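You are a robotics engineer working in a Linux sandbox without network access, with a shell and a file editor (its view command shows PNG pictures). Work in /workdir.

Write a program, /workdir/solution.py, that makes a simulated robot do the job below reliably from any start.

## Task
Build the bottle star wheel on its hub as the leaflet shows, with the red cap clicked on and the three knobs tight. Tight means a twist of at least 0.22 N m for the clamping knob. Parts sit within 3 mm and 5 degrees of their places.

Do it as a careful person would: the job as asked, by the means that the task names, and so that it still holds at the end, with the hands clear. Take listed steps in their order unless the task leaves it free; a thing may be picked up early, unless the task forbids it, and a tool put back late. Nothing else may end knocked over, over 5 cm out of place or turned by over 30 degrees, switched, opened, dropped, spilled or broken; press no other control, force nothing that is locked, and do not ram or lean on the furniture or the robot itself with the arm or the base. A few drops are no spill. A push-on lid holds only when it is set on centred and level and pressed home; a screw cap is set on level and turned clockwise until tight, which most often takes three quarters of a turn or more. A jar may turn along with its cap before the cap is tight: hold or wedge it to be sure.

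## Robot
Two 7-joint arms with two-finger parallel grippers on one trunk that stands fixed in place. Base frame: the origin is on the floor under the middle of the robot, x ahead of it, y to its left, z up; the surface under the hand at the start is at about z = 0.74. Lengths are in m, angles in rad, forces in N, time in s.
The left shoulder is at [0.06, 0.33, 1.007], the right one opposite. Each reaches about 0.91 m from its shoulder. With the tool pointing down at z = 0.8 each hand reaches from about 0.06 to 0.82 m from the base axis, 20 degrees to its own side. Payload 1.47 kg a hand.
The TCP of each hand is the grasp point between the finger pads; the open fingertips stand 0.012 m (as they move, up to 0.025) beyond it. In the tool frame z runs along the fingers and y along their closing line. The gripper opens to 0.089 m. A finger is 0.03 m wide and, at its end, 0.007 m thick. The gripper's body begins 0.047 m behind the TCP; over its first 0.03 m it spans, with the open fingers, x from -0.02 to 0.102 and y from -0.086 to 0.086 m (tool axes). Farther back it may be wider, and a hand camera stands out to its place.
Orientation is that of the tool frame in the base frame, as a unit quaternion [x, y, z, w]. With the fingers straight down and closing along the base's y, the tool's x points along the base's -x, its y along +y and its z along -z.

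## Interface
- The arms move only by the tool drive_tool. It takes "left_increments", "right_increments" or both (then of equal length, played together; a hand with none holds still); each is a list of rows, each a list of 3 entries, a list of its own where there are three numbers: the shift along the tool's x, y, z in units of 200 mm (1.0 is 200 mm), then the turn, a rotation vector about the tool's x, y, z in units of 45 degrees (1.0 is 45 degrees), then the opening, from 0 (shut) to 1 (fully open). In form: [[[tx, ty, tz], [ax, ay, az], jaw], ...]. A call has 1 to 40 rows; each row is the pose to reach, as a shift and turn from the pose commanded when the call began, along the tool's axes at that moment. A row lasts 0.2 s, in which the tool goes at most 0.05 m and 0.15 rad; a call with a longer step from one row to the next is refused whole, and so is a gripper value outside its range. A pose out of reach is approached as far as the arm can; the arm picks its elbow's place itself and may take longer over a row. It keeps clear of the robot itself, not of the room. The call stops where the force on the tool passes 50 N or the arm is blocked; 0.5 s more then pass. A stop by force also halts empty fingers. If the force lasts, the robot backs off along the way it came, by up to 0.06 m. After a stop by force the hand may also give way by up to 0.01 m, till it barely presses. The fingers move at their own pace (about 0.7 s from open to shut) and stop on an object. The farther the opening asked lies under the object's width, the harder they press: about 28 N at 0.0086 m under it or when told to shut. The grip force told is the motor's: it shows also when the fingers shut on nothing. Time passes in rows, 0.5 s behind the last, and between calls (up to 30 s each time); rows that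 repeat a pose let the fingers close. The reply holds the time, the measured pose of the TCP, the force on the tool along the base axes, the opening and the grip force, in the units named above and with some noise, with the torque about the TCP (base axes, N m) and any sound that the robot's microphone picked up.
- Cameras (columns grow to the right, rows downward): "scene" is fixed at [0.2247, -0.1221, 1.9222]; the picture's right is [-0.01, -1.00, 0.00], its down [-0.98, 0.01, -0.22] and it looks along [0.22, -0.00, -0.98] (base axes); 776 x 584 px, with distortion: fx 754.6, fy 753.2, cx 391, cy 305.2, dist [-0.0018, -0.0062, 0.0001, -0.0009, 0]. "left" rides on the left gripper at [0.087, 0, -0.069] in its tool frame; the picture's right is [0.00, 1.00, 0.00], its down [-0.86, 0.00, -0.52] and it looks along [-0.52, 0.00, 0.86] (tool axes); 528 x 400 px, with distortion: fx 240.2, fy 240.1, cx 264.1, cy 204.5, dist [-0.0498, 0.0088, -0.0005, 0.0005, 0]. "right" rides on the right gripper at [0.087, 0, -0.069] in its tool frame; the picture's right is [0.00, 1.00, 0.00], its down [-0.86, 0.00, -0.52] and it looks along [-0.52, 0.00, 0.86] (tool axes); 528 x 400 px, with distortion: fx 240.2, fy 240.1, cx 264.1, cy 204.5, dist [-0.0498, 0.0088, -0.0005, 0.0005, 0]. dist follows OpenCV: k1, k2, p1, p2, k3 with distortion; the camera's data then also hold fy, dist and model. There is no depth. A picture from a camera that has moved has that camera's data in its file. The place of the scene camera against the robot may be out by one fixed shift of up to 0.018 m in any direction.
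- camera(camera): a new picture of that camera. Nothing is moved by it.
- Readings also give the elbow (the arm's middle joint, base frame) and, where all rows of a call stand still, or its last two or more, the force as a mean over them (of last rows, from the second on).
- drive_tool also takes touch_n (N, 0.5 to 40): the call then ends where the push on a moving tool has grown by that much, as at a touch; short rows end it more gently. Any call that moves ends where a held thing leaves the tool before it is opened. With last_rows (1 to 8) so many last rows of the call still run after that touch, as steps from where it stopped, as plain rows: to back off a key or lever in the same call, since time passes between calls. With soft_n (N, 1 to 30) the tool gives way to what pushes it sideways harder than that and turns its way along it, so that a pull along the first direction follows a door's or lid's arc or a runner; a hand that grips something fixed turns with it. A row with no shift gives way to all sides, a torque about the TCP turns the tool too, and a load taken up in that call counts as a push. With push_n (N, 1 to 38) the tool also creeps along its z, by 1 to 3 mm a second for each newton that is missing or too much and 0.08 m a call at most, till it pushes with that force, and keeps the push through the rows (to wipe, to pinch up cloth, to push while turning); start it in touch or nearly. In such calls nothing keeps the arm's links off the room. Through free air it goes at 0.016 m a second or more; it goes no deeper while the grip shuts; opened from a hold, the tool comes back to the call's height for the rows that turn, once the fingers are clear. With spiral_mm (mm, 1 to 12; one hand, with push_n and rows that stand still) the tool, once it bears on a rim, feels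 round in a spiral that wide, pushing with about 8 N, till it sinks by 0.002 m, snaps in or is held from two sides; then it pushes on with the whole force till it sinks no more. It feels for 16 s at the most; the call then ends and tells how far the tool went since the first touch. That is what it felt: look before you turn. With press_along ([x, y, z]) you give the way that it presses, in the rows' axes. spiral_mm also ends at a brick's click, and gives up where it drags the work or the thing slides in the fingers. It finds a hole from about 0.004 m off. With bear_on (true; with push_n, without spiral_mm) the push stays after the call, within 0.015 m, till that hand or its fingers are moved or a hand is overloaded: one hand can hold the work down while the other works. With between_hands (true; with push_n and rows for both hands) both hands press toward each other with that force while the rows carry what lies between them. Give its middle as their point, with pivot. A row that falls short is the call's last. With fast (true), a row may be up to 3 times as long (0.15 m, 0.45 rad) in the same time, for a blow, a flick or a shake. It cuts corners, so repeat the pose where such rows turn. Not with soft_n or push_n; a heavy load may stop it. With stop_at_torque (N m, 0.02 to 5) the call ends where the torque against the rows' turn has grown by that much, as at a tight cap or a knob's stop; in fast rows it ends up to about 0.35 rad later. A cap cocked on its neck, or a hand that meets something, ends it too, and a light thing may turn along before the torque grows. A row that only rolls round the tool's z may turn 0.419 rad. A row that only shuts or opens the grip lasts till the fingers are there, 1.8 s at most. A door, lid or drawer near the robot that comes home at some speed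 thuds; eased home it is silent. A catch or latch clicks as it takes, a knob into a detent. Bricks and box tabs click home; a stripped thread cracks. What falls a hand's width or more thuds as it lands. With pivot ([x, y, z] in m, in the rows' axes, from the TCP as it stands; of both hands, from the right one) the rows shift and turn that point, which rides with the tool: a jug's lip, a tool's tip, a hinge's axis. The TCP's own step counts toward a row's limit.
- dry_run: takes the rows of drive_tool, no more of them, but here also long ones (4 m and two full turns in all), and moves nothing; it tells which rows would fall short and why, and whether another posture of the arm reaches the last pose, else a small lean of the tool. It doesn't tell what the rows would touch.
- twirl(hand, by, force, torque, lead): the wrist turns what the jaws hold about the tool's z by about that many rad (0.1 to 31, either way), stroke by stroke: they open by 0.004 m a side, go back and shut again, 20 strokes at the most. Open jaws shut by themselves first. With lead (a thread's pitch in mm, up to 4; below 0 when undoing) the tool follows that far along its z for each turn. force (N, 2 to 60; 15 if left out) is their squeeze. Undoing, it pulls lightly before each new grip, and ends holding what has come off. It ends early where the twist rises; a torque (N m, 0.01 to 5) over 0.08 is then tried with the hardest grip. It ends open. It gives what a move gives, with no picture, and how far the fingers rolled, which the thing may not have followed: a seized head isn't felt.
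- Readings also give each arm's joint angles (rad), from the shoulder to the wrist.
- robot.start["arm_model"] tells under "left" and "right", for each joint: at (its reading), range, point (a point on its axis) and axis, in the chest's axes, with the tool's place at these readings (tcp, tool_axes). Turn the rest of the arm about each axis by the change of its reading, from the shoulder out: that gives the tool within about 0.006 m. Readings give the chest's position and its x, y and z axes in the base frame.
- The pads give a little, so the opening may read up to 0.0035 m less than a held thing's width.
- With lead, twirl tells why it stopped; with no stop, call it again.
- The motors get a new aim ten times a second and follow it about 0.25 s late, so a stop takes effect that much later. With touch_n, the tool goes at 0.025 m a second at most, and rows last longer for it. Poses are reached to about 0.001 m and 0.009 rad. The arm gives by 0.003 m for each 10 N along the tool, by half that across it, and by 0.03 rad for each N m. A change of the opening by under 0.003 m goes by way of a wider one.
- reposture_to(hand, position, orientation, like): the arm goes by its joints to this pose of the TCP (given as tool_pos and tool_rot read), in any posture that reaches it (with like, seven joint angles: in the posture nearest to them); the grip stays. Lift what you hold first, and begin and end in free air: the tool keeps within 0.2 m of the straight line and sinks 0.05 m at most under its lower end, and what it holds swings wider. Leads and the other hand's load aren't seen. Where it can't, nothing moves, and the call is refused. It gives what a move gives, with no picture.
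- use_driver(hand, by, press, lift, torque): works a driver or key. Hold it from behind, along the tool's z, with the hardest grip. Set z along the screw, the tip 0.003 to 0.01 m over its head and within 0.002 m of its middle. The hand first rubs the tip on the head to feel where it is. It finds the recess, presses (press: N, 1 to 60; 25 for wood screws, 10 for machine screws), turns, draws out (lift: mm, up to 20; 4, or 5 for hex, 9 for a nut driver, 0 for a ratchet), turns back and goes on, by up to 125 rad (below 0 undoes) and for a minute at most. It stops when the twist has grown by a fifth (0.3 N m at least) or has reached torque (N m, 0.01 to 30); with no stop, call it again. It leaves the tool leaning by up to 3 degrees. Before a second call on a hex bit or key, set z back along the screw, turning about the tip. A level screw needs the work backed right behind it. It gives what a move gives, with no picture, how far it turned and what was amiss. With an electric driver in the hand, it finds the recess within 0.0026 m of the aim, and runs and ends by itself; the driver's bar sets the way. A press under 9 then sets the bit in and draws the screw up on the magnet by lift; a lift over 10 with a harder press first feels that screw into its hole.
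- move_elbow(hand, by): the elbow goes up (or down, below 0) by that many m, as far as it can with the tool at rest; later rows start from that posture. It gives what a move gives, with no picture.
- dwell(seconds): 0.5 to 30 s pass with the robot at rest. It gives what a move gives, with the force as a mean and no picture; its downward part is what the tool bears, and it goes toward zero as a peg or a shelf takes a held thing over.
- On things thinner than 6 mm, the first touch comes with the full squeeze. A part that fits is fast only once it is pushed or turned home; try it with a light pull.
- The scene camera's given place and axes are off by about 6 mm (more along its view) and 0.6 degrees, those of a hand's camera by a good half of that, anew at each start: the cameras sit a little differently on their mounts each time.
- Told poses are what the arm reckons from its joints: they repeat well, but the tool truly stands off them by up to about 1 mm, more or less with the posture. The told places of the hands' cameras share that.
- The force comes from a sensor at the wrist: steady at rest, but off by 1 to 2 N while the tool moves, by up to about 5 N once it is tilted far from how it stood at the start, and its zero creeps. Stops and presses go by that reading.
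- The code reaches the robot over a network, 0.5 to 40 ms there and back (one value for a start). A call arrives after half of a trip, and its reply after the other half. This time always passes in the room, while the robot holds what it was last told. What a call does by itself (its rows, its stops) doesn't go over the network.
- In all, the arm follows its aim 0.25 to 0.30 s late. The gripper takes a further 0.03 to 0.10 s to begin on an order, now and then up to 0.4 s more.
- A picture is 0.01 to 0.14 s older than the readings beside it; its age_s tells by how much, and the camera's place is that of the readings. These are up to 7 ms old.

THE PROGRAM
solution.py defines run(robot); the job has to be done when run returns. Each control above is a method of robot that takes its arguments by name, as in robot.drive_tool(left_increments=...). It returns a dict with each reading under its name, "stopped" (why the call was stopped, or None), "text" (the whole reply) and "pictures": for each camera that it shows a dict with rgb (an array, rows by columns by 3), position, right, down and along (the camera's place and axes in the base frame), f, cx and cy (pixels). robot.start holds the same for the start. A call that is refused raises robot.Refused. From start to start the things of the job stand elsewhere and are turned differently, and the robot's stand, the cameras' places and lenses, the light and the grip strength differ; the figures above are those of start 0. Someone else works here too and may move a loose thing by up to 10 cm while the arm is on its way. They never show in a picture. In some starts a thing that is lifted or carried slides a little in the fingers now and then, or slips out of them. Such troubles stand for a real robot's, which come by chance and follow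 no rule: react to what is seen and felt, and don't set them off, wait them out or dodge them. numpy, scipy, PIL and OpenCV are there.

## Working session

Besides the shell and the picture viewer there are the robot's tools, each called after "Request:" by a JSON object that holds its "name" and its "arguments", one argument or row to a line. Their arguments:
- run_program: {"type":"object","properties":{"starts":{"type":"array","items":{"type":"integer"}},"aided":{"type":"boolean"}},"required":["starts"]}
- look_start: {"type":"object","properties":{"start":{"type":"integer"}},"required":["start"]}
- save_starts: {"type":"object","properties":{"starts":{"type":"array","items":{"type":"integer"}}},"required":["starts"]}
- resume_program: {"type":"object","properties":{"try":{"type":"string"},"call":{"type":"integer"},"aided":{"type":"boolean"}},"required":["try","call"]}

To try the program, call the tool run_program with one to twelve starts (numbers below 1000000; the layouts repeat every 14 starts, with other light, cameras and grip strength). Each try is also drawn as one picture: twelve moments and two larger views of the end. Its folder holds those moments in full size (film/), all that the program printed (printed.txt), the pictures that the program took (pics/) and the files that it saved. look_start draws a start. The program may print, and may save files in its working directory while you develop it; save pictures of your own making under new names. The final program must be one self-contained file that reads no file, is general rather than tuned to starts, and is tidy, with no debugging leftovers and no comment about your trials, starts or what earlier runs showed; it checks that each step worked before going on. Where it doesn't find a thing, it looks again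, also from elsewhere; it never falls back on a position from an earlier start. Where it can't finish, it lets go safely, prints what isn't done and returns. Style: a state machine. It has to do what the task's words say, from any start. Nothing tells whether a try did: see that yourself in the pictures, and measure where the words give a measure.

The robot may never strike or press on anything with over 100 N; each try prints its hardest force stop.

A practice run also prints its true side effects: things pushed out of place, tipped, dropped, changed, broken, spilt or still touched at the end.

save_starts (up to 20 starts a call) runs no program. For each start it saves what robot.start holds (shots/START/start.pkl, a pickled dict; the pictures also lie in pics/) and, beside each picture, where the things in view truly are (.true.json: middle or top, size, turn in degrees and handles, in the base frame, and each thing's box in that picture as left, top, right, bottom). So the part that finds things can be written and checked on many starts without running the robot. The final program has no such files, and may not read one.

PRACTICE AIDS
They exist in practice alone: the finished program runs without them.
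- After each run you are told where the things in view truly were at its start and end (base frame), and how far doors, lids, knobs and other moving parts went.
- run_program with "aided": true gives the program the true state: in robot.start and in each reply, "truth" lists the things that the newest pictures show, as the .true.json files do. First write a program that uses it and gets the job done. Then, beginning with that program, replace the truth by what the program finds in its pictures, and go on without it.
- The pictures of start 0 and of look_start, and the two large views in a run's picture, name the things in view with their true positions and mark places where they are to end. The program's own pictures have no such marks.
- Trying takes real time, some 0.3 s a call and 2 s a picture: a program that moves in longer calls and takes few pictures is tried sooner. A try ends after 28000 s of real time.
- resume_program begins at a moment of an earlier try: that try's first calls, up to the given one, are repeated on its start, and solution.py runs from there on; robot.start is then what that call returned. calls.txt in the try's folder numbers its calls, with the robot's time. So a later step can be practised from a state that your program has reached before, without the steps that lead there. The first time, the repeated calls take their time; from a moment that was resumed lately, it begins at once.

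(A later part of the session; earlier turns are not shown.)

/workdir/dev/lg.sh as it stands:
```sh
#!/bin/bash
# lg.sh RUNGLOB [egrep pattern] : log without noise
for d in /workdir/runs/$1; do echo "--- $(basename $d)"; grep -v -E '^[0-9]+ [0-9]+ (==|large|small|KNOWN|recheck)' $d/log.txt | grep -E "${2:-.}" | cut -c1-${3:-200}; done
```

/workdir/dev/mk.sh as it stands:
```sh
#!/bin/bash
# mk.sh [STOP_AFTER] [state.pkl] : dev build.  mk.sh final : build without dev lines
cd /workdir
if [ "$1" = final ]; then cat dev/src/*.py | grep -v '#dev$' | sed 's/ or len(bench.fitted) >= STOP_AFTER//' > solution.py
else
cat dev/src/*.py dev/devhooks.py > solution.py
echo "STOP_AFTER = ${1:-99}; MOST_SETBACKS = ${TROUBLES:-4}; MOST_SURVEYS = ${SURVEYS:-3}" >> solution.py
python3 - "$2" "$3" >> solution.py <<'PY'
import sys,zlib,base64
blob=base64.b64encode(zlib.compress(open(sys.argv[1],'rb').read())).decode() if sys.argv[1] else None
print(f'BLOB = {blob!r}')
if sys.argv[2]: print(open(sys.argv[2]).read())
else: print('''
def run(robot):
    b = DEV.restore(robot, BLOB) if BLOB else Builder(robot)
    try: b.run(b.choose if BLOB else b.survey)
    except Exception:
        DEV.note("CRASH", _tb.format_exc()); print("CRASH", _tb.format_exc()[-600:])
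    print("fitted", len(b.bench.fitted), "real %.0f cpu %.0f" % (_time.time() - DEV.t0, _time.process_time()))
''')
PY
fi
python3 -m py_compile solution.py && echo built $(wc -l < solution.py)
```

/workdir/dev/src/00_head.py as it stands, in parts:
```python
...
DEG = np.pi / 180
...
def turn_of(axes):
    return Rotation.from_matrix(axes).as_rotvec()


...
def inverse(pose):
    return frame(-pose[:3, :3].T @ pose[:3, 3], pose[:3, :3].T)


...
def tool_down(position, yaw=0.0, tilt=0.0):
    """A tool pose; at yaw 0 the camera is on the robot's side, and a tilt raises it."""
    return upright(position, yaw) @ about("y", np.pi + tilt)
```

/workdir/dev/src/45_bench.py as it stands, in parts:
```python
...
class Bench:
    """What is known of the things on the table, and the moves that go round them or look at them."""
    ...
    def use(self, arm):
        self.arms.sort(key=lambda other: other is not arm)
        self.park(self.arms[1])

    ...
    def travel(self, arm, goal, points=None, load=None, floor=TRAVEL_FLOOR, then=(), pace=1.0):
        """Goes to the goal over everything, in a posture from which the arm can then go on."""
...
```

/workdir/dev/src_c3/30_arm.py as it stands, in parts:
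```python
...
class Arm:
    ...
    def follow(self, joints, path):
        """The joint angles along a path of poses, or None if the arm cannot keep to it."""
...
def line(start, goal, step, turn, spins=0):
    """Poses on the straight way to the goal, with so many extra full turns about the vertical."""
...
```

```bash
cd /workdir; dev/lg.sh '021_start53' 'PLAN|TROUBLE|NOT ARR|MISS|carry|blocked|gripped|swivel|examine' 230 | grep -v 'TEXT reposture_to' | head -70
```

```text
--- 021_start53
105 163 examine knob [202.3 247.9 742.1 -15.8 65.4] 0.35
113 209 examine spot [0.27 0.35] ['knob']
123 235 examine spot [0.22 0.25] ['knob']
129 255 NOT ARRIVED there is no way there [221.8 256. 886.4 73. 170. ] [ 255.7 267.1 1080.2 72.8 170.2] [ 0.46 -0.93 0.03 2.43 -0.14 1.67 1.74]
129 255 PLAN left knob [367.3 -94.7 739.7 16.3 0. ] -> [372. 40. 740. 16.3 0. ] table w 33 droop 0 tool [ 367.3 -94.7 788.2 -120. 180. ] tilt 0.00545
136 276   gripped [368.11 -93.89 788.44] F [-0.4 0.5 -0.6] Tq [-0.08 -0.04 0. ] op 33.5 27.4 None
146 288 PLAN left pad [431.5 16.8 739.5 -26.9 0. ] -> [ 354. -248. 740. -26.9 0. ] table w 20.3 droop 0 tool [431.2 16.9 798.5 63.1 180. ] tilt 0.012
153 302   gripped [431.61 17.71 799.14] F [ 0. 0.7 -0.5] Tq [-0.09 0.05 -0.01] op 20.3 27.6 None
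163 315 PLAN right star plate [ 502.2 -280.9 755.3 -47.5 3.9] -> [479.2 -99.9 778.2 -60.1 0. ] seat w 28 droop 55 tool [ 576.3 -361.2 785.3 132.5 176.1] tilt -3.79
173 334   gripped [ 577.59 -361.31 786.13] F [0. 0.4 0.2] Tq [0.02 0.03 0. ] op 28.1 27.9 None
174 337   carry [ 568.79 -352.61 907.13] F [0.4 0.7 0.5] Tq [ 0.01 0.01 -0.09] op 0.0 22.8 stopped in row 14 (right hand): the held thing left the tool; the commanded pose is now th
174 337 TROUBLE the star plate was held up or lost on its way 
250 430 examine spacer [275.7 -71.4 756.4 -91.3 90. ] 0.43
260 480 examine knob [ 210.3 165.2 758. -179.2 90. ] 0.377
261 487    MISS [ 4.57 -15.32 8.38 1.01 -3.26 -27.4 ] [ 1.04 0.39 0.33 1.86 -0.32 1.03 2.31] clock: 486.9|left_tool_pos: [0.2696, 0.6604, 1.0808]|left_tool_rot: [0.924, -0.382, 0.001, 0.002]|left_contact_force: [-0.1, 0.1, -0.5]|l
261 487 NOT ARRIVED it fell short [206.4 188.6 852. -43. 170. ] [211. 173.3 860.4 -44.6 169.9] [ 1.04 0.39 0.33 1.86 -0.32 1.03 2.31]
267 499 examine spot [ 0.28 -0.02] ['knob']
273 520 examine spot [ 0.28 -0.12] ['knob']
279 543 PLAN right star plate [ 515.7 -287.2 753.5 -168.8 7.7] -> [479.2 -99.9 778.2 179.9 0. ] seat w 28 droop 55 tool [ 406.2 -305.6 776.4 11.2 172.3] tilt -0.18
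286 558   gripped [ 406.79 -305.31 776.83] F [ 0.8 -0.2 0.4] Tq [ 0.06 0.06 -0.01] op 28.1 28.0 None
287 561   carry [ 412.19 -304.11 837.53] F [ 1.1 0.2 -0.1] Tq [-0.05 0.18 -0.02] op 0.0 23.4 stopped in row 8 (right hand): the held thing left the tool; the commanded pose is now the
287 561 TROUBLE the star plate was held up or lost on its way 
299 580 PLAN right star plate [ 514.9 -289.4 753.7 -168.4 7.8] -> [479.2 -99.9 778.2 179.9 0. ] seat w 28 droop 55 tool [ 405.7 -308.8 777. 11.6 172.2] tilt -0.347
306 594   gripped [ 405.39 -309.01 777.13] F [ 0.9 -0.3 0.3] Tq [ 0.08 0.14 -0.03] op 28.1 27.4 None
308 599   swivel -0.00733 [ 0.35 -0.21 0.14 1.35 -0. -5.63] [0.56] op 28.1
310 603   swivel 0.302 [ 0.03 0.09 -0.19 -0.86 0. 1.65] [0.5 0.49 0.49 0.09] op 28.1
312 611   swivel 2.87 [ 0.2 -0.07 0.24 1.05 0. 3.58] [0.63] op 28.1
328 637 PLAN right spacer [259. 50.3 747.8 2.9 0. ] -> [ 521.2 -100. 787.5 -0.1 0. ] seat w 20 droop 0 tool [259. 50.2 790.8 30. 180. ] tilt -0.00281
337 655   gripped [258.99 50.19 792.13] F [ 1. -0.1 0.4] Tq [0.04 0.15 0.02] op 18.7 27.9 None
351 673 PLAN right spacer [228.1 279.4 740.1 4.4 0. ] -> [458.2 -63.6 787.5 -0.1 0. ] seat w 20 droop 0 tool [228.1 279.4 783.1 120. 180. ] tilt 0.00656
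352 678    MISS [ 44.9 -42.28 38.28 -0.05 -0.16 -205.39] [ 0.96 0.41 0.37 1.84 -0.18 0.93 -0.48] clock: 677.6|left_tool_pos: [0.2696, 0.6603, 1.0807]|left_tool_rot: [0.924, -0.382, 0.0, 0.002]|left_contact_force: [-0.4, 0.3, -1.1]
352 678 NOT ARRIVED it fell short [167.5 244.4 828.1 120. 180. ] [212.4 202.1 866.4 108.2 180. ] [ 0.96 0.41 0.37 1.84 -0.18 0.93 -0.48]
352 678 TROUBLE the right arm did not arrive: it fell short 
354 679    MISS [ 0.08 0. -34.78 0.88 1.21 -1.21] [ 0.96 0.41 0.37 1.84 -0.18 0.93 -0.48] clock: 679.3|left_tool_pos: [0.2697, 0.6603, 1.0808]|left_tool_rot: [0.924, -0.382, 0.001, 0.002]|left_contact_force: [-0.6, 0.5, -1.0]|left
356 681    MISS [ -20.54 -76.68 17.64 -116.86 -140.16 -1128.99] [ 0.96 0.41 0.37 1.84 -0.18 0.93 -0.48] clock: 681.4|left_tool_pos: [0.2697, 0.6603, 1.0808]|left_tool_rot: [0.924, -0.382, 0.001, 0.002]|left_contact_force: [-0.6, 0
356 681 NOT ARRIVED it fell short [233. 278.8 849.1 173. 170. ] [212.5 202.1 866.7 108.1 179.9] [ 0.96 0.41 0.37 1.84 -0.18 0.93 -0.48]
357 683    MISS [ -5.82 -31.28 10.94 -71.68 19.04 319.9 ] [ 1.04 0.48 0.29 1.77 -0.16 0.82 -0.06] clock: 682.8|left_tool_pos: [0.2696, 0.6603, 1.0808]|left_tool_rot: [0.924, -0.382, 0.001, 0.002]|left_contact_force: [-0.7, 0.4, -0
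357 683 NOT ARRIVED it fell short [226. 274.9 849.1 65. 170. ] [220.2 243.6 860. 83.3 174.2] [ 1.04 0.48 0.29 1.77 -0.16 0.82 -0.06]
358 684    MISS [ -4.29 -39.27 11.24 -31.79 81.83 2206.72] [ 1.04 0.47 0.29 1.77 -0.16 0.82 -0.06] clock: 683.7|left_tool_pos: [0.2697, 0.6603, 1.0808]|left_tool_rot: [0.924, -0.382, 0.001, 0.002]|left_contact_force: [-0.9, 0.8, -
358 684 NOT ARRIVED it fell short [224.5 282.8 849.1 -43. 170. ] [220.2 243.5 860.3 83.5 174.1] [ 1.04 0.47 0.29 1.77 -0.16 0.82 -0.06]
359 685    MISS [ -0.4 0. -111.98 0. 0. 0. ] [ 1.04 0.47 0.29 1.77 -0.16 0.82 -0.06] clock: 684.6|left_tool_pos: [0.2697, 0.6603, 1.0808]|left_tool_rot: [0.924, -0.382, 0.001, 0.002]|left_contact_force: [-0.8, 0.6, -1.0]|left_wris
426 767 examine spacer [275.8 -69.6 758.6 175.1 97.4] 0.438
436 819 examine knob [ 244.3 -179.4 748.4 174. 67. ] 0.445
444 837 PLAN left spacer [ 238.3 -181. 739.5 0.5 0. ] -> [458.2 -63.6 787.5 -0.1 0. ] seat w 20 droop 0 tool [ 238.3 -181. 782.5 90. 180. ] tilt -0.000629
452 860   gripped [ 237.61 -181.39 783.14] F [-0.2 0.8 -0.5] Tq [-0.11 -0.04 0. ] op 19.2 28.0 None
466 878 TROUBLE there is no way to fit a spacer 
```

```bash
cd /workdir; cat dev/src/25_finder.py
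```

```text
# ---------------------------------------------------------------- the table as a map

TABLE_Z = 0.74
AREA = np.array([(0.12, -0.95), (0.92, 0.80)])
OWN_PAINTS = {HUB: ("bright", "slate"), RAIL: ("wood", "brass"), TRAY: ("wood", "brass"), RISER: ("wood", "brass"),
              PLATE: ("orange",), DISC: ("blue", "slate"), PAD: ("green",), CAP: ("red",),
              WASHER: ("brass", "bright", "wood"), SPACER: ("bright", "dark", "grey", "wood", "orange"),
              KNOB: ("dark", "grey", "bright")}
FIXTURES = (HUB, RAIL, TRAY, RISER)
SURE, LIKELY = 0.42, 0.3      # merits from which a thing counts as found, and as worth a closer look


def cells(points, size):
    """The row and column in a map of the area for each point."""
    last = np.rint((AREA[1] - AREA[0]) / size).astype(int) - 1
    index = np.clip(np.rint((points[..., :2] - AREA[0]) / size).astype(int), 0, last)
    return index[..., 0], index[..., 1]


def centres(size):
    rows, columns = np.rint((AREA[1] - AREA[0]) / size).astype(int)
    return AREA[0] + size * np.stack(np.mgrid[:rows, :columns], -1)


def round_brush(radius):
    return cv2.getStructuringElement(cv2.MORPH_ELLIPSE, (2 * radius + 1, 2 * radius + 1))


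def relief(things):
    """The height of the things over the table, in cells of a millimetre."""
    heights = np.zeros(np.rint((AREA[1] - AREA[0]) / MM).astype(int), np.float32)
    for thing in things:
        points = apply(thing.pose, thing.shape.dense)
        np.maximum.at(heights, cells(points, MM), (points[:, 2] - TABLE_Z).astype(np.float32))
    return heights


def silhouette(thing, view, first=0):
    mask = np.zeros(view.size[::-1], np.uint8)
    if (thing.middle - view.camera[:3, 3]) @ view.camera[:3, 2] > 0.02:
        for prism in thing.shape.prisms[first:]:
            loop = prism.loops[0]
            ends = [view.project(apply(thing.pose, np.c_[loop, np.full(len(loop), z)])).astype(np.int32)
                    for z in (prism.z0, prism.z1)]
            for polygon in ends + list(np.stack([*ends, *np.roll(ends[::-1], 1, 1)], 1)):
                cv2.fillPoly(mask, [polygon], 1)
    return mask


# ---------------------------------------------------------------- finding things

def attitudes(shape, standing):
    """The ways in which a shape may stand, or else lie, lean or stand on its head."""
    def turns(fold):
        return np.arange(0, 360 / fold, 15) if fold else [0]

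    lying = {PAD: [(tilt, roll) for tilt in (65, 90, 115) for roll in (0, 90, 180, 270)],
             KNOB: [(70, 0), (90, 0), (150, 0)], CAP: [(25, 0), (90, 0)], SPACER: [(90, 0)], WASHER: []}[shape]
    if standing:
        ways = [(yaw, 0, 0) for yaw in turns(shape.fold)]
    else:
        ways = [(yaw, tilt, roll) for tilt, roll in lying for yaw in turns(2 if shape is SPACER else 1)]
        ways += [(yaw, 180, 0) for yaw in turns(shape.fold) if shape not in (SPACER, WASHER)]
    return [(upright(0, yaw * DEG) @ about("y", tilt * DEG) @ about("z", roll * DEG))[:3, :3] for yaw, tilt, roll in ways]


def merit(shape, pose, views, others):
    """How well the views bear out a pose: the share of edges found, less any wrong colour."""
    outlines = [Outline(shape, pose, view, others, 2) for view in views]
    right = total = 0
    points = apply(pose, shape.skin[::max(1, len(shape.skin) // 150)])
    points += 0.1 * (points.mean(0) - points)
    for view in views:
        pixels = view.project(points)
        seen = view.sees(pixels) & ~hidden_by(others, points, view.camera[:3, 3])
        paints = view.sample(view.paints, pixels[seen], cv2.INTER_NEAREST)
        right += np.isin(paints, [PAINTS.index(name) for name in OWN_PAINTS[shape]]).sum()
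        total += seen.sum()
    return agreement([o for o in outlines if len(o.points)], pose) * min(1, 0.25 + right / max(total, 1))


def best_views(views, point, others, count):
    """The views that show the point largest and unhidden."""
    def rank(view):
        pixel = view.project(point[None])
        ring = pixel + 12 * circle(1, sides=4)
        shown = view.sees(np.vstack([pixel, ring])).mean() - 0.5 * hidden_by(others, point[None], view.camera[:3, 3])[0]
        return shown / np.linalg.norm(view.camera[:3, 3] - point)

    ranks = np.array([rank(view) for view in views])
    return [views[k] for k in np.argsort(-ranks)[:count] if ranks[k] > 0]


def search(shape, spot, floors, views, ways, span):
    """Tries each attitude at all places round the spot; gives the poses, the best first."""
    steps = np.arange(-span, span + 1, 2) * MM
    shifts = np.stack(np.meshgrid(steps, steps, np.array(floors) - floors[0]), -1).reshape(-1, 3)
    own = [view.painted(*OWN_PAINTS[shape]) * 1.0 - view.painted("grey") for view in views]
    found = []
    for axes in ways:
        pose = shape.resting(axes, spot, floors[0])
        middle = apply(pose, shape.middle)
        inside = apply(pose, shape.skin[::max(1, len(shape.skin) // 40)])
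        scores, weight = np.zeros(len(shifts)), 10
        for view, paint in zip(views, own):
            outline = Outline(shape, pose, view)
            stride = max(1, len(outline.pixels) // 80)
            moved = view.project(middle + shifts) - view.project(middle)

            def near(pixels):
                index = np.clip(np.rint(pixels + moved[:, None]).astype(int), 0, view.size - 1)
                return index[..., 1], index[..., 0]

            if len(outline.pixels):
                way = np.rint(np.arctan2(*outline.normals[::stride].T[::-1]) * 8 / np.pi).astype(int) % 8
                score = view.guides[(way, *near(outline.pixels[::stride]))].mean(1) / 100
                if shape.colour:
                    score += 0.4 * paint[near(view.project(inside))].mean(1)
                scores += len(outline.pixels) * score
                weight += len(outline.pixels)
        found.append((scores.max() / weight, shifted(pose, shifts[scores.argmax()])))
    return [pose for _, pose in sorted(found, key=lambda entry: -entry[0])]


def squared(shape, pose):
    """The nearest pose in which the shape stands square, either way up, or lies level."""
    angle = wrapped(lean(pose), np.pi / 2)
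    axes = turned(unit(np.cross(pose[:3, 2], UP)) * angle) @ pose[:3, :3]
    return frame(apply(pose, shape.middle) - axes @ shape.middle, axes)


def refine(shape, pose, views, others, reaches=(4, 2)):
    """Fits a pose, square to the table unless a lean fits clearly better; gives it and its merit."""
    prior = doubt(5, 0.02, 10, 1 if shape is HUB else 0.1) if shape in FIXTURES else doubt(5, 10)
    pose = fit(shape, pose, views, others, prior, reaches)[0]
    found = [(pose, merit(shape, pose, views, others))]
    if shape not in FIXTURES and abs(wrapped(lean(pose), np.pi / 2)) < min(12 * DEG, 2.5 * MM / shape.reach):
        pose = fit(shape, squared(shape, pose), views, others, doubt(3, 0.05, 5), (2,))[0]
        found.append((pose, merit(shape, pose, views, others) + 0.02))
    return max(found, key=lambda entry: entry[1])


def lookalikes(shape, pose):
    """Other poses in which a pad or a knob that does not stand would look much the same."""
    if shape is KNOB:
        return [pose @ about("z", angle * DEG) for angle in (20, 40)]
    ends = [frame((0, 0, height)) @ about("x", np.pi) for height in (0.040, 0.056, 0.072)]
    ends += [frame((0, 0, height)) for height in (-0.016, 0, 0.016)]
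    return [pose @ end @ about("z", angle) for end in ends for angle in (0, np.pi)] if shape is PAD else []


def possible(shape, pose, others):
    """Whether a thing can be there: not inside the table or another thing."""
    skin = apply(pose, shape.skin)
    if skin[:, 2].min() < TABLE_Z - 7 * MM:
        return False
    inner = apply(pose, shape.middle) + 0.8 * (skin - apply(pose, shape.middle))
    for other in others:
        if np.linalg.norm(other.middle - apply(pose, shape.middle)) < other.shape.reach + shape.reach:
            if np.mean(other.shape.distance(apply(inverse(other.pose), inner)) < 0) > 0.2:
                return False
    return True


class Finder:
    """Looks for things in a set of views, leaving aside what the known things explain; hints are guesses to try."""

    CELL = 3 * MM

    def __init__(self, views, known, hints=()):
        self.views, self.known, self.hints = views, [], hints
        self.grid = centres(self.CELL)
        self.layers, self.unsure = {}, []
        self.covered, self.plain, self.taken = ([np.zeros(view.size[::-1], bool) for view in views] for _ in range(3))
        for thing in known:
            self.explain(thing)

    def explain(self, thing):
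        """Marks the pixels that the thing takes up, those in which it shows, and their surroundings."""
        self.known.append(thing)
        for view, covered, plain, taken in zip(self.views, self.covered, self.plain, self.taken):
            mask = silhouette(thing, view)
            taken |= cv2.erode(mask, round_brush(2)) * bool(thing.shape.colour) > 0
            mask = cv2.dilate(mask, round_brush(3)) > 0
            own = view.painted(*OWN_PAINTS[thing.shape]) | (thing.shape.radius < 0.03)
            if thing.shape is HUB:
                own = view.painted("slate") | (cv2.dilate(silhouette(thing, view, 1), round_brush(2)) > 0)
            covered |= mask & own
            plain |= mask & (cv2.dilate(own.astype(np.uint8), round_brush(3)) > 0)

    @cached_property
    def decks(self):
        """The height of the broad raised tops on which a part may have come to lie."""
        heights = relief([thing for thing in self.known if thing.shape in (HUB, PLATE, DISC)])[cells(self.grid, MM)]
        for change in (cv2.MORPH_CLOSE, cv2.MORPH_OPEN):
            heights = cv2.morphologyEx(heights, change, round_brush(7 if change == cv2.MORPH_OPEN else 4))
        return heights * (heights > 0.02)

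    def from_above(self, images, level, raised=False):
        """The mean of what the views show at each cell, at this height over the table or the decks."""
        if (level, raised) not in self.layers:
            self.layers = dict(list(self.layers.items())[-2:])
            points = np.dstack([self.grid, np.full(self.grid.shape[:2], TABLE_Z + level * MM + (self.decks if raised else 0))])
            maps = [np.int16(np.rint(view.project(points))) for view in self.views]
            seen = sum(cv2.remap(view.clear, m, None, cv2.INTER_NEAREST) for view, m in zip(self.views, maps))
            self.layers[level, raised] = maps, seen
        maps, seen = self.layers[level, raised]
        total = sum(cv2.remap((image * view.clear).astype(np.float32), m, None, cv2.INTER_NEAREST)
                    for image, view, m in zip(images, self.views, maps))
        return total / (seen + 0.5)

    def coloured(self, shape):
        return [view.painted(*OWN_PAINTS[shape]) & ~covered for view, covered in zip(self.views, self.covered)]

    def large(self, shape):
        """The best match for a large thing, as its pose and its merit."""
        level = {PLATE: 28, RISER: 17}.get(shape, 8)
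        paint = self.from_above(self.coloured(shape), level)
        bare = self.from_above([view.painted("grey") for view in self.views], level)
        reach = int(shape.radius / self.CELL) + 8
        offsets = self.CELL * np.stack(np.mgrid[-reach:reach + 1, -reach:reach + 1], -1)
        fold = {HUB: 4, RAIL: 2}.get(shape, shape.fold)
        scores, yaws, found = np.full(paint.shape, -9.0), np.zeros(paint.shape), [(None, 0)]
        found += [refine(shape, hint.pose, best_views(self.views, hint.middle, [], 4), self.known, (8, 4, 2))
                  for hint in self.hints if hint.shape is shape]
        for yaw in np.arange(0, 2 * np.pi / fold, min(10 * DEG, 0.008 / shape.radius)) if fold else [0]:
            gap = shape.prisms[0].flat_distance(spun(offsets, -yaw))
            inside, band = ((mask / mask.sum()).astype(np.float32) for mask in (gap < 0, (gap > 0) & (gap < 0.018)))
            score = cv2.filter2D(paint - bare, -1, inside) - cv2.filter2D(paint - 0.5 * bare, -1, band)
            scores, yaws = np.maximum(scores, score), np.where(score > scores, yaw, yaws)
        for _ in range(3):
            cell = np.unravel_index(scores.argmax(), scores.shape)
            spot = self.grid[cell]
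            views = best_views(self.views, np.r_[spot, TABLE_Z + level * MM], [], 9 if shape is RAIL else 4)
            turns = np.arange(fold) * 2 * np.pi / fold if shape.fold == 1 else [0]
            found += [refine(shape, upright((*spot, TABLE_Z + floor), yaws[cell] + turn), views, self.known, (12, 8, 4, 2))
                      for floor in ((0, 18 * MM) if shape is PLATE else (0,)) for turn in turns]
            found = [entry for entry in found if entry[1] == 0 or possible(shape, entry[0], self.known)]
            if max(entry[1] for entry in found) > 0.45:
                break
            scores[np.linalg.norm(self.grid - spot, axis=2) < shape.radius] = -9
        return max(found, key=lambda entry: entry[1])

    def unexplained(self):
        """Where the views show small edges or colours that no known thing accounts for."""
        images = []
        for view, covered, plain, taken in zip(self.views, self.covered, self.plain, self.taken):
            strange = ~view.painted("grey", "unseen") & ~plain
            wide = cv2.morphologyEx(strange.astype(np.uint8), cv2.MORPH_CLOSE, round_brush(3))
            wide = cv2.dilate(cv2.morphologyEx(wide, cv2.MORPH_OPEN, round_brush(24)), round_brush(5))
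            marks = ((view.edges > 50) | taken) & ~plain | view.painted("bright", "brass") & ~covered
            images.append(cv2.dilate((marks & (wide == 0)).astype(np.uint8), round_brush(2)))
        return images

    def evidence(self, shapes):
        """Where the views agree that one of these small things is on the table."""
        images = self.coloured(shapes[0]) if shapes[0] in (PAD, CAP) else self.unexplained()
        bars = [cv2.line(np.zeros((33, 33), np.uint8), end, (32 - end[0], 32 - end[1]), 1)
                for end in np.rint(16 + circle(16, sides=24)[:12]).astype(int).tolist()]
        layers = [cv2.GaussianBlur(self.from_above(images, level, True), (0, 0), 2.2) for level in (10, 22, 36)]
        return np.max([layer - 0.8 * np.max([cv2.morphologyEx(layer, cv2.MORPH_OPEN, bar) for bar in bars], 0)
                       for layer in layers], 0)

    def ground(self, hub):
        """Masks of the cells: the open table top, and the leaflet that stands behind the hub."""
        bare = self.from_above([view.painted("grey") | plain for view, plain in zip(self.views, self.plain)], 0)
        other = self.from_above([~view.painted("grey") & ~plain for view, plain in zip(self.views, self.plain)], 0)
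        edges = self.from_above([cv2.dilate(np.uint8((view.edges > 30) & ~plain), round_brush(3))
                                 for view, plain in zip(self.views, self.plain)], 0)
        patches = ndimage.label(cv2.morphologyEx(np.uint8(bare > other + 1.5 * edges), cv2.MORPH_OPEN, round_brush(4)))[0]
        patches = patches == np.bincount(patches[patches > 0]).argmax()
        top = np.zeros(bare.shape, np.uint8)
        cv2.fillConvexPoly(top, cv2.convexHull(cv2.findNonZero(np.uint8(patches))), 1)
        behind = (self.grid[..., 0] > hub[0] + 0.12) & (np.abs(self.grid[..., 1] - hub[1]) < 0.45)
        wall = cv2.morphologyEx(np.uint8((other > 3 * bare) & behind), cv2.MORPH_CLOSE, round_brush(2))
        wall = cv2.morphologyEx(wall, cv2.MORPH_OPEN, np.ones((13, 13)))
        return top > cv2.dilate(np.maximum.accumulate(wall), np.ones((15, 15))), wall > 0

    def small(self, shapes, spot):
        """The best match near the spot among these shapes, as a loose thing, or None."""
        near = [thing for thing in self.known if thing.shape.radius > 0.03
                and np.linalg.norm(thing.middle[:2] - spot) < thing.shape.reach + 0.02]
        heights = relief(near)[cells(spot + np.vstack([circle(r * MM, sides=8) for r in (4, 8, 13)]), MM)]
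        floors = TABLE_Z + np.unique(np.round(np.percentile(heights, [0, 40, 85]) / (4 * MM))) * 4 * MM
        on_peg = any(np.linalg.norm(peg - spot) < 0.012 for peg in self.pegs())
        views = best_views(self.views, np.r_[spot, floors[-1] + 0.02], self.known, 5)
        found = []

        def consider(shape, poses, highest=np.inf):
            for pose in poses:
                pose, score = refine(shape, pose, views, self.known)
                if apply(pose, shape.skin)[:, 2].min() < highest and possible(shape, pose, self.known):
                    found.append(Thing(shape, pose, True, score * (1 if len(views) > 1 else 0.8)))
            found.sort(key=lambda thing: -thing.merit)

        for hint in self.hints if views else ():
            if hint.shape in shapes and np.linalg.norm(hint.middle[:2] - spot) < hint.shape.reach:
                consider(hint.shape, [hint.pose])
        for standing in (True, False) if views else ():
            for shape in shapes:
                resting = [TABLE_Z + 18 * MM] if shape is WASHER and on_peg else floors
                poses = search(shape, spot, resting, views, attitudes(shape, standing), 18 if shape is PAD else 12)
                count = {PAD: 4 if standing else 12, KNOB: 2 if standing else 5}.get(shape, 2)
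                consider(shape, poses[:count], resting[-1] + 6 * MM)
            if shapes[0].colour and found and found[0].merit > 0.66:
                break
        if found and found[0].merit > 0.25 and lean(found[0].pose) > 12 * DEG:
            consider(found[0].shape, lookalikes(found[0].shape, found[0].pose), floors[-1] + 6 * MM)
        return found[0] if found else None

    def pegs(self):
        return [apply(thing.pose, np.r_[peg, 0] * MM)[:2] for thing in self.known if thing.shape is RAIL for peg in PEGS]

    def spots(self, shapes, where):
        """Where to look for these shapes, the likeliest places first."""
        yield from (hint.middle[:2] for hint in self.hints if hint.shape in shapes and where[cells(hint.middle, self.CELL)])
        if shapes == (WASHER,):
            yield from sorted(self.pegs(), key=lambda peg: np.linalg.norm(peg - np.mean(self.pegs(), 0)))
            return
        allowed, count = where.copy(), None
        while True:
            if count != len(self.known):
                evidence, count = self.evidence(shapes), len(self.known)
            if (evidence * allowed).max() < 0.1:
                return
            spot = self.grid.reshape(-1, 2)[(evidence * allowed).argmax()]
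            allowed[np.linalg.norm(self.grid - spot, axis=2) < 0.016] = False
            yield spot

    def gather(self, missing, where):
        """Finds as many of the missing small shapes as it can, on the cells of this mask."""
        missing, things = list(missing), []

        def take(thing):
            things.append(thing)
            missing.remove(thing.shape)
            self.explain(thing)

        for kinds in ((PAD,), (CAP,), (WASHER,), (SPACER, KNOB, WASHER)):
            doubtful = []
            for spot in self.spots(kinds, where) if set(kinds) & set(missing) else ():
                wanted = [shape for shape in kinds if shape in missing]
                if not wanted or len(doubtful) == 12:
                    break
                thing = self.small(wanted, spot) if where[cells(spot, self.CELL)] else None
                if thing and not where[cells(thing.middle, self.CELL)]:
                    thing = None
                if thing and thing.merit > SURE:
                    take(thing)
                elif kinds != (WASHER,):
                    doubtful.append((thing.merit if thing else 0, thing, spot))
            for score, thing, spot in sorted(doubtful, key=lambda entry: -entry[0]):
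                if score > LIKELY and thing.shape in missing and possible(thing.shape, thing.pose, self.known):
                    take(thing)
                elif set(kinds) & set(missing):
                    self.unsure.append(spot)
        return things
```

View /workdir/runs/021_start53/film.png

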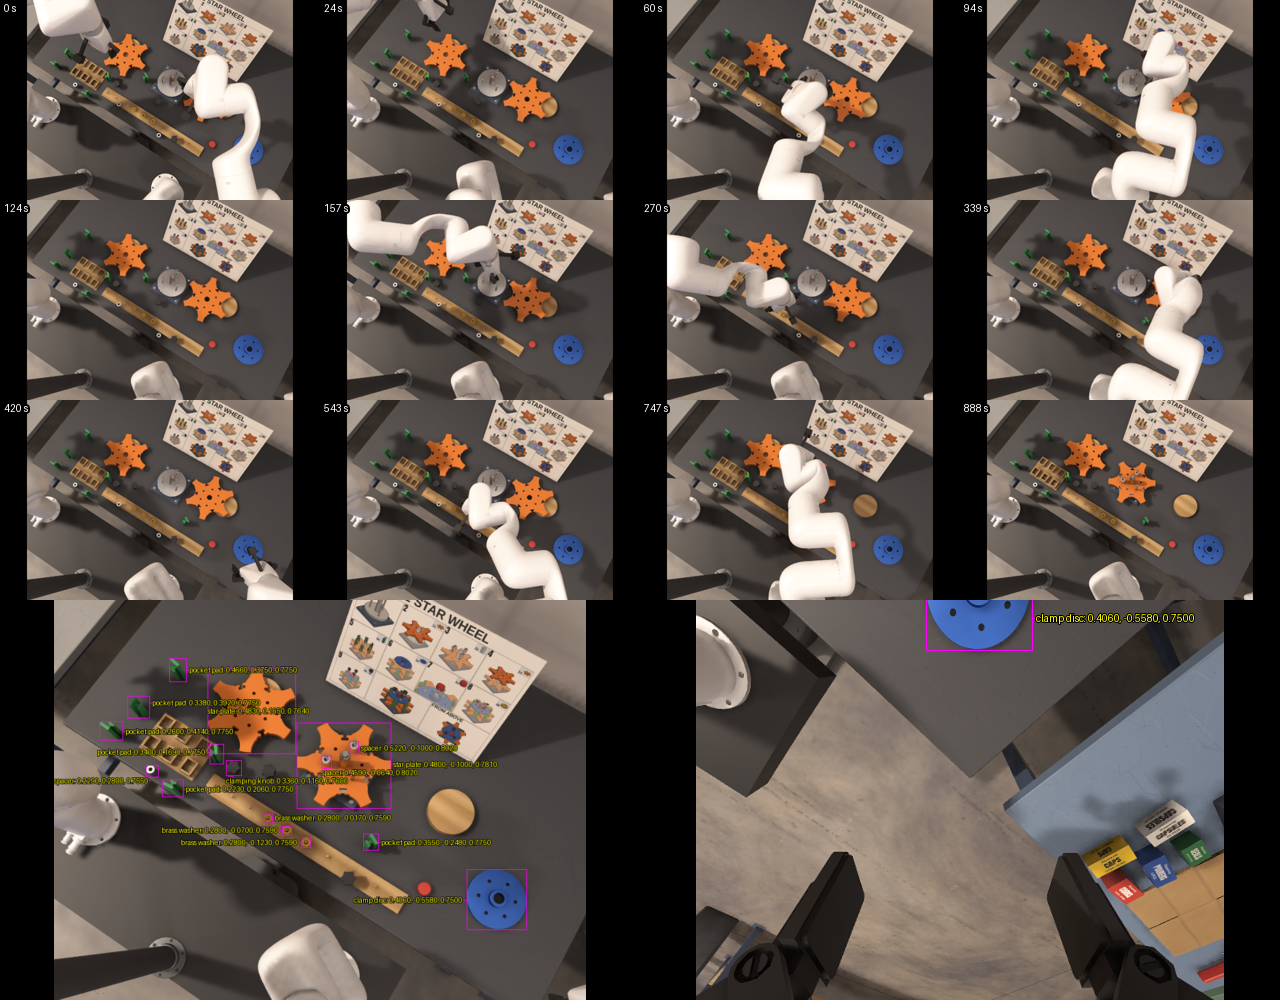

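```bash
cd /workdir; dev/lg.sh '021_start55' 'PLAN|TROUBLE|NOT ARR|MISS|carry|blocked|examine' 250 | grep -v 'TEXT reposture_to' | sed 's/clock:.*//' | tail -42
```

```text
--- 021_start55
77 104    MISS [ -0.15 0.82 -52.18 0.85 -0.06 1.76] [-0.69 1.13 0.17 0.42 0.07 2.08 -2.69] 
113 177 examine pad [355.1 122.8 749.3 61.3 90. ] 0.637
121 224 PLAN right spacer [ 685.7 -220.1 739.5 -3.3 0. ] -> [ 480. -338. 740. -3.3 0. ] table w 20 droop 0 tool [ 685.7 -220.1 774.5 -60. 180. ] tilt 0.00437
141 259 PLAN right spacer [ 610.7 -321.2 739.2 1.6 0. ] -> [ 606. -374. 740. 1.6 0. ] table w 20 droop 0 tool [ 610.7 -321.2 774.2 -30. 180. ] tilt 0.0163
158 279 PLAN right star plate [625.3 71.3 757.8 -51.8 0. ] -> [ 580.7 -198.9 778.2 -59.8 0. ] seat w 28 droop 55 tool [693.8 -15.9 780.6 128.2 180. ] tilt -0.0115
183 330 PLAN right spacer [ 480. -337. 740.2 -6.8 0.3] -> [ 622.7 -198.8 787.5 0.2 0. ] seat w 20 droop 0 tool [ 480.1 -337.2 783.2 150. 179.7] tilt 0.233
200 358 PLAN right spacer [ 605.8 -373.9 740.2 -1.8 0. ] -> [ 559.6 -162.6 787.5 0.2 0. ] seat w 20 droop 0 tool [ 605.8 -373.9 783.1 90. 180. ] tilt 0.0195
221 385 PLAN right spacer [415. 129.8 743.4 -3.5 0. ] -> [ 559.8 -235.3 787.5 0.2 0. ] seat w 20 droop 0 tool [ 415. 129.8 786.4 -150. 180. ] tilt -0.00103
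241 421 PLAN right star plate [ 536.6 -607.2 744. -57.5 2.3] -> [ 580.7 -198.9 818. -59.8 0. ] seat w 28 droop 55 tool [ 597.3 -701.1 766. 122.5 177.7] tilt 1.92
243 430 NOT ARRIVED there is no way there [ 539.2 -739.2 812.6 122.5 177.7] [ 494.5 -629.5 1080.4 122.4 177.5] [-0.59 0.21 -0.01 1.44 -0.01 1.53 -2.73]
243 430 TROUBLE the right arm did not arrive: there is no way there 
252 451 PLAN right star plate [ 536.9 -607.3 744.4 -57.4 2.4] -> [ 580.7 -198.9 818. -59.8 0. ] seat w 28 droop 55 tool [ 597.6 -701.2 766.4 122.6 177.6] tilt 1.94
276 500 PLAN right pad [458.2 -19.4 739.7 25.6 0. ] -> [ 641.1 -163.8 775.5 30.2 0. ] seat w 7.5 droop 0 tool [463.6 -16.8 822. 115.6 180. ] tilt -0.0309
297 526 PLAN right pad [468.3 43.7 739.6 43.2 0. ] -> [ 580.5 -129. 775.5 90.2 0. ] seat w 7.5 droop 0 tool [472.7 47.9 821.9 133.2 180. ] tilt -0.0332
318 553 PLAN left pad [598.6 231.7 739.2 10.7 0. ] -> [ 520. -164.1 775.5 150.2 0. ] seat w 7.5 droop 0 tool [604.5 232.8 821.5 100.7 180. ] tilt 0.00632
342 595 PLAN right pad [ 355.1 122.9 749.7 -121.3 90. ] -> [480. -32. 740. 59.9 0. ] table w 15.8 droop 0 tool [311.4 149. 777.5 149.9 150. ] tilt -30
348 611    MISS [-14.7 -22.78 -0.32 -1.07 0.8 3.85] [ 1.3 0.46 0. 1.9 -0.59 1.03 -0.93] 
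348 611 TROUBLE the hand met something over the pad 
357 626 PLAN right pad [ 353.4 123. 749.8 -120.3 90. ] -> [480. -32. 740. 60.6 0. ] table w 15.8 droop 0 tool [309.9 149.5 777.5 150.6 150. ] tilt -30
360 641    MISS [-22.53 -38.7 1.74 -3.13 1.11 -2.04] [ 1.33 0.42 -0.01 1.96 -0.58 1.03 -0.94] 
360 641 TROUBLE the hand met something over the pad 
369 657 PLAN right pad [ 353.7 123.3 750.5 -119.9 90. ] -> [480. -32. 740. 60.7 0. ] table w 15.8 droop 0 tool [310.2 149.7 778.2 150.7 149.9] tilt -30
372 672    MISS [-23.01 -39.49 1.15 1.62 -1.68 4. ] [ 1.42 0.41 -0.12 1.97 -0.54 1. -0.96] 
372 672 TROUBLE the hand met something over the pad 
381 687 PLAN right pad [ 353.5 123.1 750.3 -120.3 90. ] -> [ 480. -32. 740. -147.1 0. ] table w 15.8 droop 0 tool [311.5 148.6 774.6 -27.1 120. ] tilt 59.9
382 695    MISS [ 32.53 23.25 62.94 300.85 326.63 -351.43] [ 1.92 0.63 -0.75 1.7 -0.11 1.28 2.12] 
382 695 NOT ARRIVED it fell short [257.6 99.6 809.5 -27.1 120. ] [290.2 122.8 872.4 -49.6 145.3] [ 1.92 0.63 -0.75 1.7 -0.11 1.28 2.12]
382 695 TROUBLE the right arm did not arrive: it fell short 
391 710 PLAN right pad [ 353.6 123. 750.3 -119.8 90. ] -> [480. -32. 740. 60.3 0. ] table w 15.8 droop 0 tool [309.9 149.2 778.1 150.3 150. ] tilt -30
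394 720    MISS [-22.05 -38.16 1.01 -5.21 0.73 6.04] [ 1.43 0.42 -0.13 1.97 -0.54 1. -0.96] 
394 720 TROUBLE the hand met something over the pad 
```

```bash
cd /workdir; dev/lg.sh '021_start68' 'TROUBLE|NOT ARR|MISS|carry|blocked|examine|reposture' 250 | grep -v 'TEXT reposture_to' | sed 's/clock:.*//' | grep -B2 -A1 'TROUBLE' | head -50; grep -h 'TEXT reposture_to' runs/021_start68/log.txt | head -2
```

```text
165 292 reposture right [ 0.49 1. 0.6 0.67 -0.52 1.54 -2.32] [ 0.52 0.22 0.01 1.57 0.15 0.99 -0.41]
178 312 reposture right [ 1.63 0.81 -0.5 2.43 1.06 -0.76 0.22] [-0.62 0.14 0.01 1.8 0.82 1.93 -2.26]
179 314 TROUBLE reposture_to was refused: it found no way there; nothing moved 
187 324 reposture right [ 1.69 0.77 -0.55 2.44 1.11 -0.74 0.17] [ 0.65 -0.04 -0.01 1.77 -0.17 1.47 1.89]
195 343 reposture right [ 0.06 0.46 0.59 1.85 -0.15 1.03 -2.25] [ 0.59 -0.81 0. 2.76 -1.16 0.51 1.41]
206 364 reposture right [ 0.48 0.35 0.42 2.45 -2.09 0.96 2.69] [-0.62 0.13 0.01 1.81 0.82 1.91 -2.25]
207 367 TROUBLE reposture_to was refused: it found no way there; nothing moved 
217 382 reposture right [ 0.27 0.38 0.48 1.93 -0.41 0.97 2.2 ] [ 0.52 -0.23 0. 2. 0.07 1.2 -0.37]
223 395 reposture right [ 0.27 0.41 0.35 1.86 -0.02 1.01 -2.35] [ 0.58 -0.81 0.01 2.76 -1.16 0.49 1.4 ]
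234 416 reposture right [ 0.48 0.35 0.42 2.45 -2.1 0.96 2.69] [-0.62 0.13 0.01 1.81 0.82 1.92 -2.26]
235 419 TROUBLE reposture_to was refused: it found no way there; nothing moved 
245 433 reposture right [ 0.26 0.38 0.48 1.94 -0.41 0.97 2.2 ] [ 0.52 -0.23 0. 2.01 0.07 1.2 -0.37]
251 447 reposture right [ 0.27 0.41 0.35 1.86 -0.02 1.02 -2.35] [ 0.57 -0.81 0.01 2.76 -1.16 0.48 1.39]
262 468 reposture right [ 0.46 0.35 0.45 2.46 -2.11 0.97 2.69] [-0.62 0.13 0.01 1.81 0.82 1.92 -2.26]
263 470 TROUBLE reposture_to was refused: it found no way there; nothing moved 
273 485 reposture right [ 0.25 0.38 0.5 1.94 -0.42 0.97 2.21] [ 0.52 -0.23 0. 2.01 0.07 1.2 -0.37]
279 498 reposture right [ 0.26 0.41 0.36 1.86 -0.02 1.01 -2.35] [ 0.56 -0.81 0.01 2.77 -1.15 0.46 1.38]
290 520 reposture right [ 0.44 0.36 0.47 2.46 -2.11 0.99 2.7 ] [-0.62 0.14 0.01 1.8 0.82 1.93 -2.26]
291 522 TROUBLE reposture_to was refused: it found no way there; nothing moved 
301 537 reposture right [ 0.23 0.39 0.53 1.94 -0.43 0.98 2.21] [ 0.52 -0.23 0. 2.01 0.07 1.2 -0.37]
--
352 636 reposture right [-0.97 -0.29 -0.04 2.02 -0.01 1.42 -1.78] [ 0.46 0.11 -0. 1.59 -0. 1.44 0.98]
375 669 reposture right [ 0.53 0.49 -0.2 1.64 0.12 1.04 1.99] [-0.8 -0.49 -0. 2.18 -0. 1.45 -1.59]
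451 782 TROUBLE there is no way to fit a spacer 
474 809 reposture left [-0.26 -0.52 -0.65 2.59 0.15 1.04 -1.78] [-1.04 -0.34 0.01 2.09 0.41 1.54 -1.95]
```

```bash
cd /workdir
cat > dev/x_dry.py <<'E'
def run(robot):
    b = Bench(robot); rng = np.random.default_rng(1); out = []
    for arm in b.rig.arms:
        b.use(arm)
        for home in ((0.36, 0.3), (0.4, 0.0)):
            b.travel(arm, tool_down((home[0], home[1] * arm.side, 1.0), 100 * DEG * arm.side))
            n = 0
            while n < 260:
                y = rng.uniform(-0.55, 0.75) * arm.side
                goal = tool_down((rng.uniform(0.08, 0.36), y, rng.uniform(0.77, 1.05)), rng.uniform(-60, 260) * DEG * arm.side, rng.choice([0, 0, rng.uniform(-45, 60)]) * DEG)
                spins = rng.choice([0, 0, 1, -1])
                path = line(arm.aim, goal, 0.01, 0.04, spins)
                path = [path[k] for k in np.linspace(0, len(path) - 1, 41)[1:].round().astype(int)]
                if arm.follow(arm.joints, path[:30]) is None: continue
                steps = [inverse(arm.aim) @ pose for pose in path]
                rows = [[(s[:3, 3] / 0.2).tolist(), (turn_of(s[:3, :3]) / (45 * DEG)).tolist(), 0.6] for s in steps]
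                try: r = robot.dry_run(**{f"{arm.hand}_increments": rows}); text = r["text"]
                except robot.Refused as e: text = "REFUSED " + str(e); r = {}
                if n < 2: print({k: v for k, v in r.items() if k != "pictures"})
                out.append(dict(hand=arm.hand, joints=[a.joints for a in b.rig.arms], path=path, text=text)); n += 1
            _pickle.dump((out, {k: robot.start[k] for k in ('arm_model', 'chest position', 'chest axes')}), open("dry.pkl", "wb"))
E
dev/mk.sh 99 "" dev/x_dry.py
```

```text
built 2290
```

Request:
{"name": "run_program", "arguments": {
  "starts": [0],
  "aided": true
}}

```text
start 0: the program ran to its end; ended at 108 s after 1050 calls; force stops 0; side effects: none; picture: runs/022_start0/film.png
truly, at the start (base frame, m): star plate middle [0.575, 0.12, 0.764], turned -82.0 degrees; star plate middle [0.563, -0.515, 0.759], turned 3.0 degrees; pocket pad middle [0.294, 0.261, 0.775], turned 25.0 degrees; pocket pad middle [0.412, 0.122, 0.775], turned 61.0 degrees; pocket pad middle [0.662, -0.117, 0.775], turned -179.0 degrees; pocket pad middle [0.379, 0.335, 0.775], turned -129.0 degrees; pocket pad middle [0.534, 0.349, 0.775], turned 40.0 degrees; pocket pad middle [0.338, 0.136, 0.764], turned -10.0 degrees; spacer middle [0.412, -0.121, 0.755], turned 177.0 degrees; brass washer middle [0.33, -0.067, 0.759], turned -90.0 degrees; spacer middle [0.433, -0.279, 0.755], turned 146.0 degrees; brass washer middle [0.33, -0.12, 0.759], turned -90.0 degrees; spacer middle [0.42, -0.042, 0.755], turned -51.0 degrees; brass washer middle [0.33, -0.173, 0.759], turned -90.0 degrees; clamp disc middle [0.408, -0.548, 0.75], turned -76.0 degrees; clamping knob middle [0.638, -0.048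, 0.76], turned -178.0 degrees
truly, at the end (base frame, m): star plate middle [0.575, 0.12, 0.764], turned -82.0 degrees; star plate middle [0.563, -0.515, 0.759], turned 3.0 degrees; pocket pad middle [0.294, 0.261, 0.775], turned 25.0 degrees; pocket pad middle [0.412, 0.122, 0.775], turned 61.0 degrees; pocket pad middle [0.662, -0.117, 0.775], turned -179.0 degrees; pocket pad middle [0.379, 0.335, 0.775], turned -129.0 degrees; pocket pad middle [0.534, 0.349, 0.775], turned 40.0 degrees; pocket pad middle [0.338, 0.136, 0.764], turned -10.0 degrees; spacer middle [0.412, -0.121, 0.755], turned 177.0 degrees; brass washer middle [0.33, -0.067, 0.759], turned -90.0 degrees; spacer middle [0.433, -0.279, 0.755], turned 146.0 degrees; brass washer middle [0.33, -0.12, 0.759], turned -90.0 degrees; spacer middle [0.42, -0.042, 0.755], turned -51.0 degrees; brass washer middle [0.33, -0.173, 0.759], turned -90.0 degrees; clamp disc middle [0.408, -0.548, 0.75], turned -76.0 degrees; clamping knob middle [0.638, -0.048, 0.76], turned -178.0 degrees
0.74, 0.76]}, {'name': 'clamping knob', 'centre': [0.638, -0.048, 0.76], 'size': [0.034, 0.032, 0.041], 'yaw': -178.0, 'tilt': 0, 'foot_top_z': [0.74, 0.781]}]}
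{'stopped': None, 'text': 'every row is in reach', 'every row is in reach': '', 'truth': [{'name': 'star plate', 'centre': [0.575, 0.12, 0.764], 'size': [0.203, 0.22, 0.012], 'yaw': -82.0, 'tilt': 0, 'foot_top_z': [0.758, 0.77]}, {'name': 'star plate', 'centre': [0.563, -0.515, 0.759], 'size': [0.203, 0.22, 0.012], 'yaw': 3.0, 'tilt': 7, 'foot_top_z': [0.739, 0.779]}, {'name': 'pocket pad', 'centre': [0.294, 0.261, 0.775], 'size': [0.021, 0.026, 0.07], 'yaw': 25.0, 'tilt': 0, 'foot_top_z': [0.74, 0.81]}, {'name': 'pocket pad', 'centre': [0.412, 0.122, 0.775], 'size': [0.021, 0.026, 0.07], 'yaw': 61.0, 'tilt': 0, 'foot_top_z': [0.74, 0.81]}, {'name': 'pocket pad', 'centre': [0.662, -0.117, 0.775], 'size': [0.021, 0.026, 0.07], 'yaw': -179.0, 'tilt': 0, 'foot_top_z': [0.74, 0.81]}, {'name': 'pocket pad', 'centre': [0.379, 0.335, 0.775], 'size': [0.021, 0.026, 0.07], 'yaw': -129.0, 'tilt': 0, 'foot_top_z': [0.74, 0.81]}, {'name': 'pocket pad', 'centre': [0.534, 0.349, 0.775], 'size': [0.021, 0.026, 0.07], 'yaw': 40.0, 'tilt': 0, 'foot_top_z': [0.74, 0.81]}, {'name': 'pocket pad', 'centre': [0.338, 0.136, 0.764], 'size': [0.021, 0.026, 0.07], 'yaw': -10.0, 'tilt': 62, 'foot_top_z': [0.734, 0.795]}, {'name': 'spacer', 'centre': [0.412, -0.121, 0.755], 'size': [0.02, 0.02, 0.03], 'yaw': 177.0, 'tilt': 0, 'foot_top_z': [0.74, 0.77]}, {'name': 'brass washer', 'centre': [0.33, -0.067, 0.759], 'size': [0.022, 0.022, 0.003], 'yaw': -90.0, 'tilt': 0, 'foot_top_z': [0.758, 0.761]}, {'name': 'spacer', 'centre': [0.433, -0.279, 0.755], 'size': [0.02, 0.02, 0.03], 'yaw': 146.0, 'tilt': 0, 'foot_top_z': [0.74, 0.77]}, {'name': 'brass washer', 'centre': [0.33, -0.12, 0.759], 'size': [0.022, 0.022, 0.003], 'yaw': -90.0, 'tilt': 0, 'foot_top_z': [0.758, 0.761]}, {'name': 'spacer', 'centre':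 [0.42, -0.042, 0.755], 'size': [0.02, 0.02, 0.03], 'yaw': -51.0, 'tilt': 0, 'foot_top_z': [0.74, 0.77]}, {'name': 'brass washer', 'centre': [0.33, -0.173, 0.759], 'size': [0.022, 0.022, 0.003], 'yaw': -90.0, 'tilt': 0, 'foot_top_z': [0.758, 0.761]}, {'name': 'clamp disc', 'centre': [0.408, -0.548, 0.75], 'size': [0.136, 0.135, 0.02], 'yaw': -76.0, 'tilt': 0, 'foot_top_z': [0.74, 0.76]}, {'name': 'clamping knob', 'centre': [0.638, -0.048, 0.76], 'size': [0.034, 0.032, 0.041], 'yaw': -178.0, 'tilt': 0, 'foot_top_z': [0.74, 0.781]}]}
```

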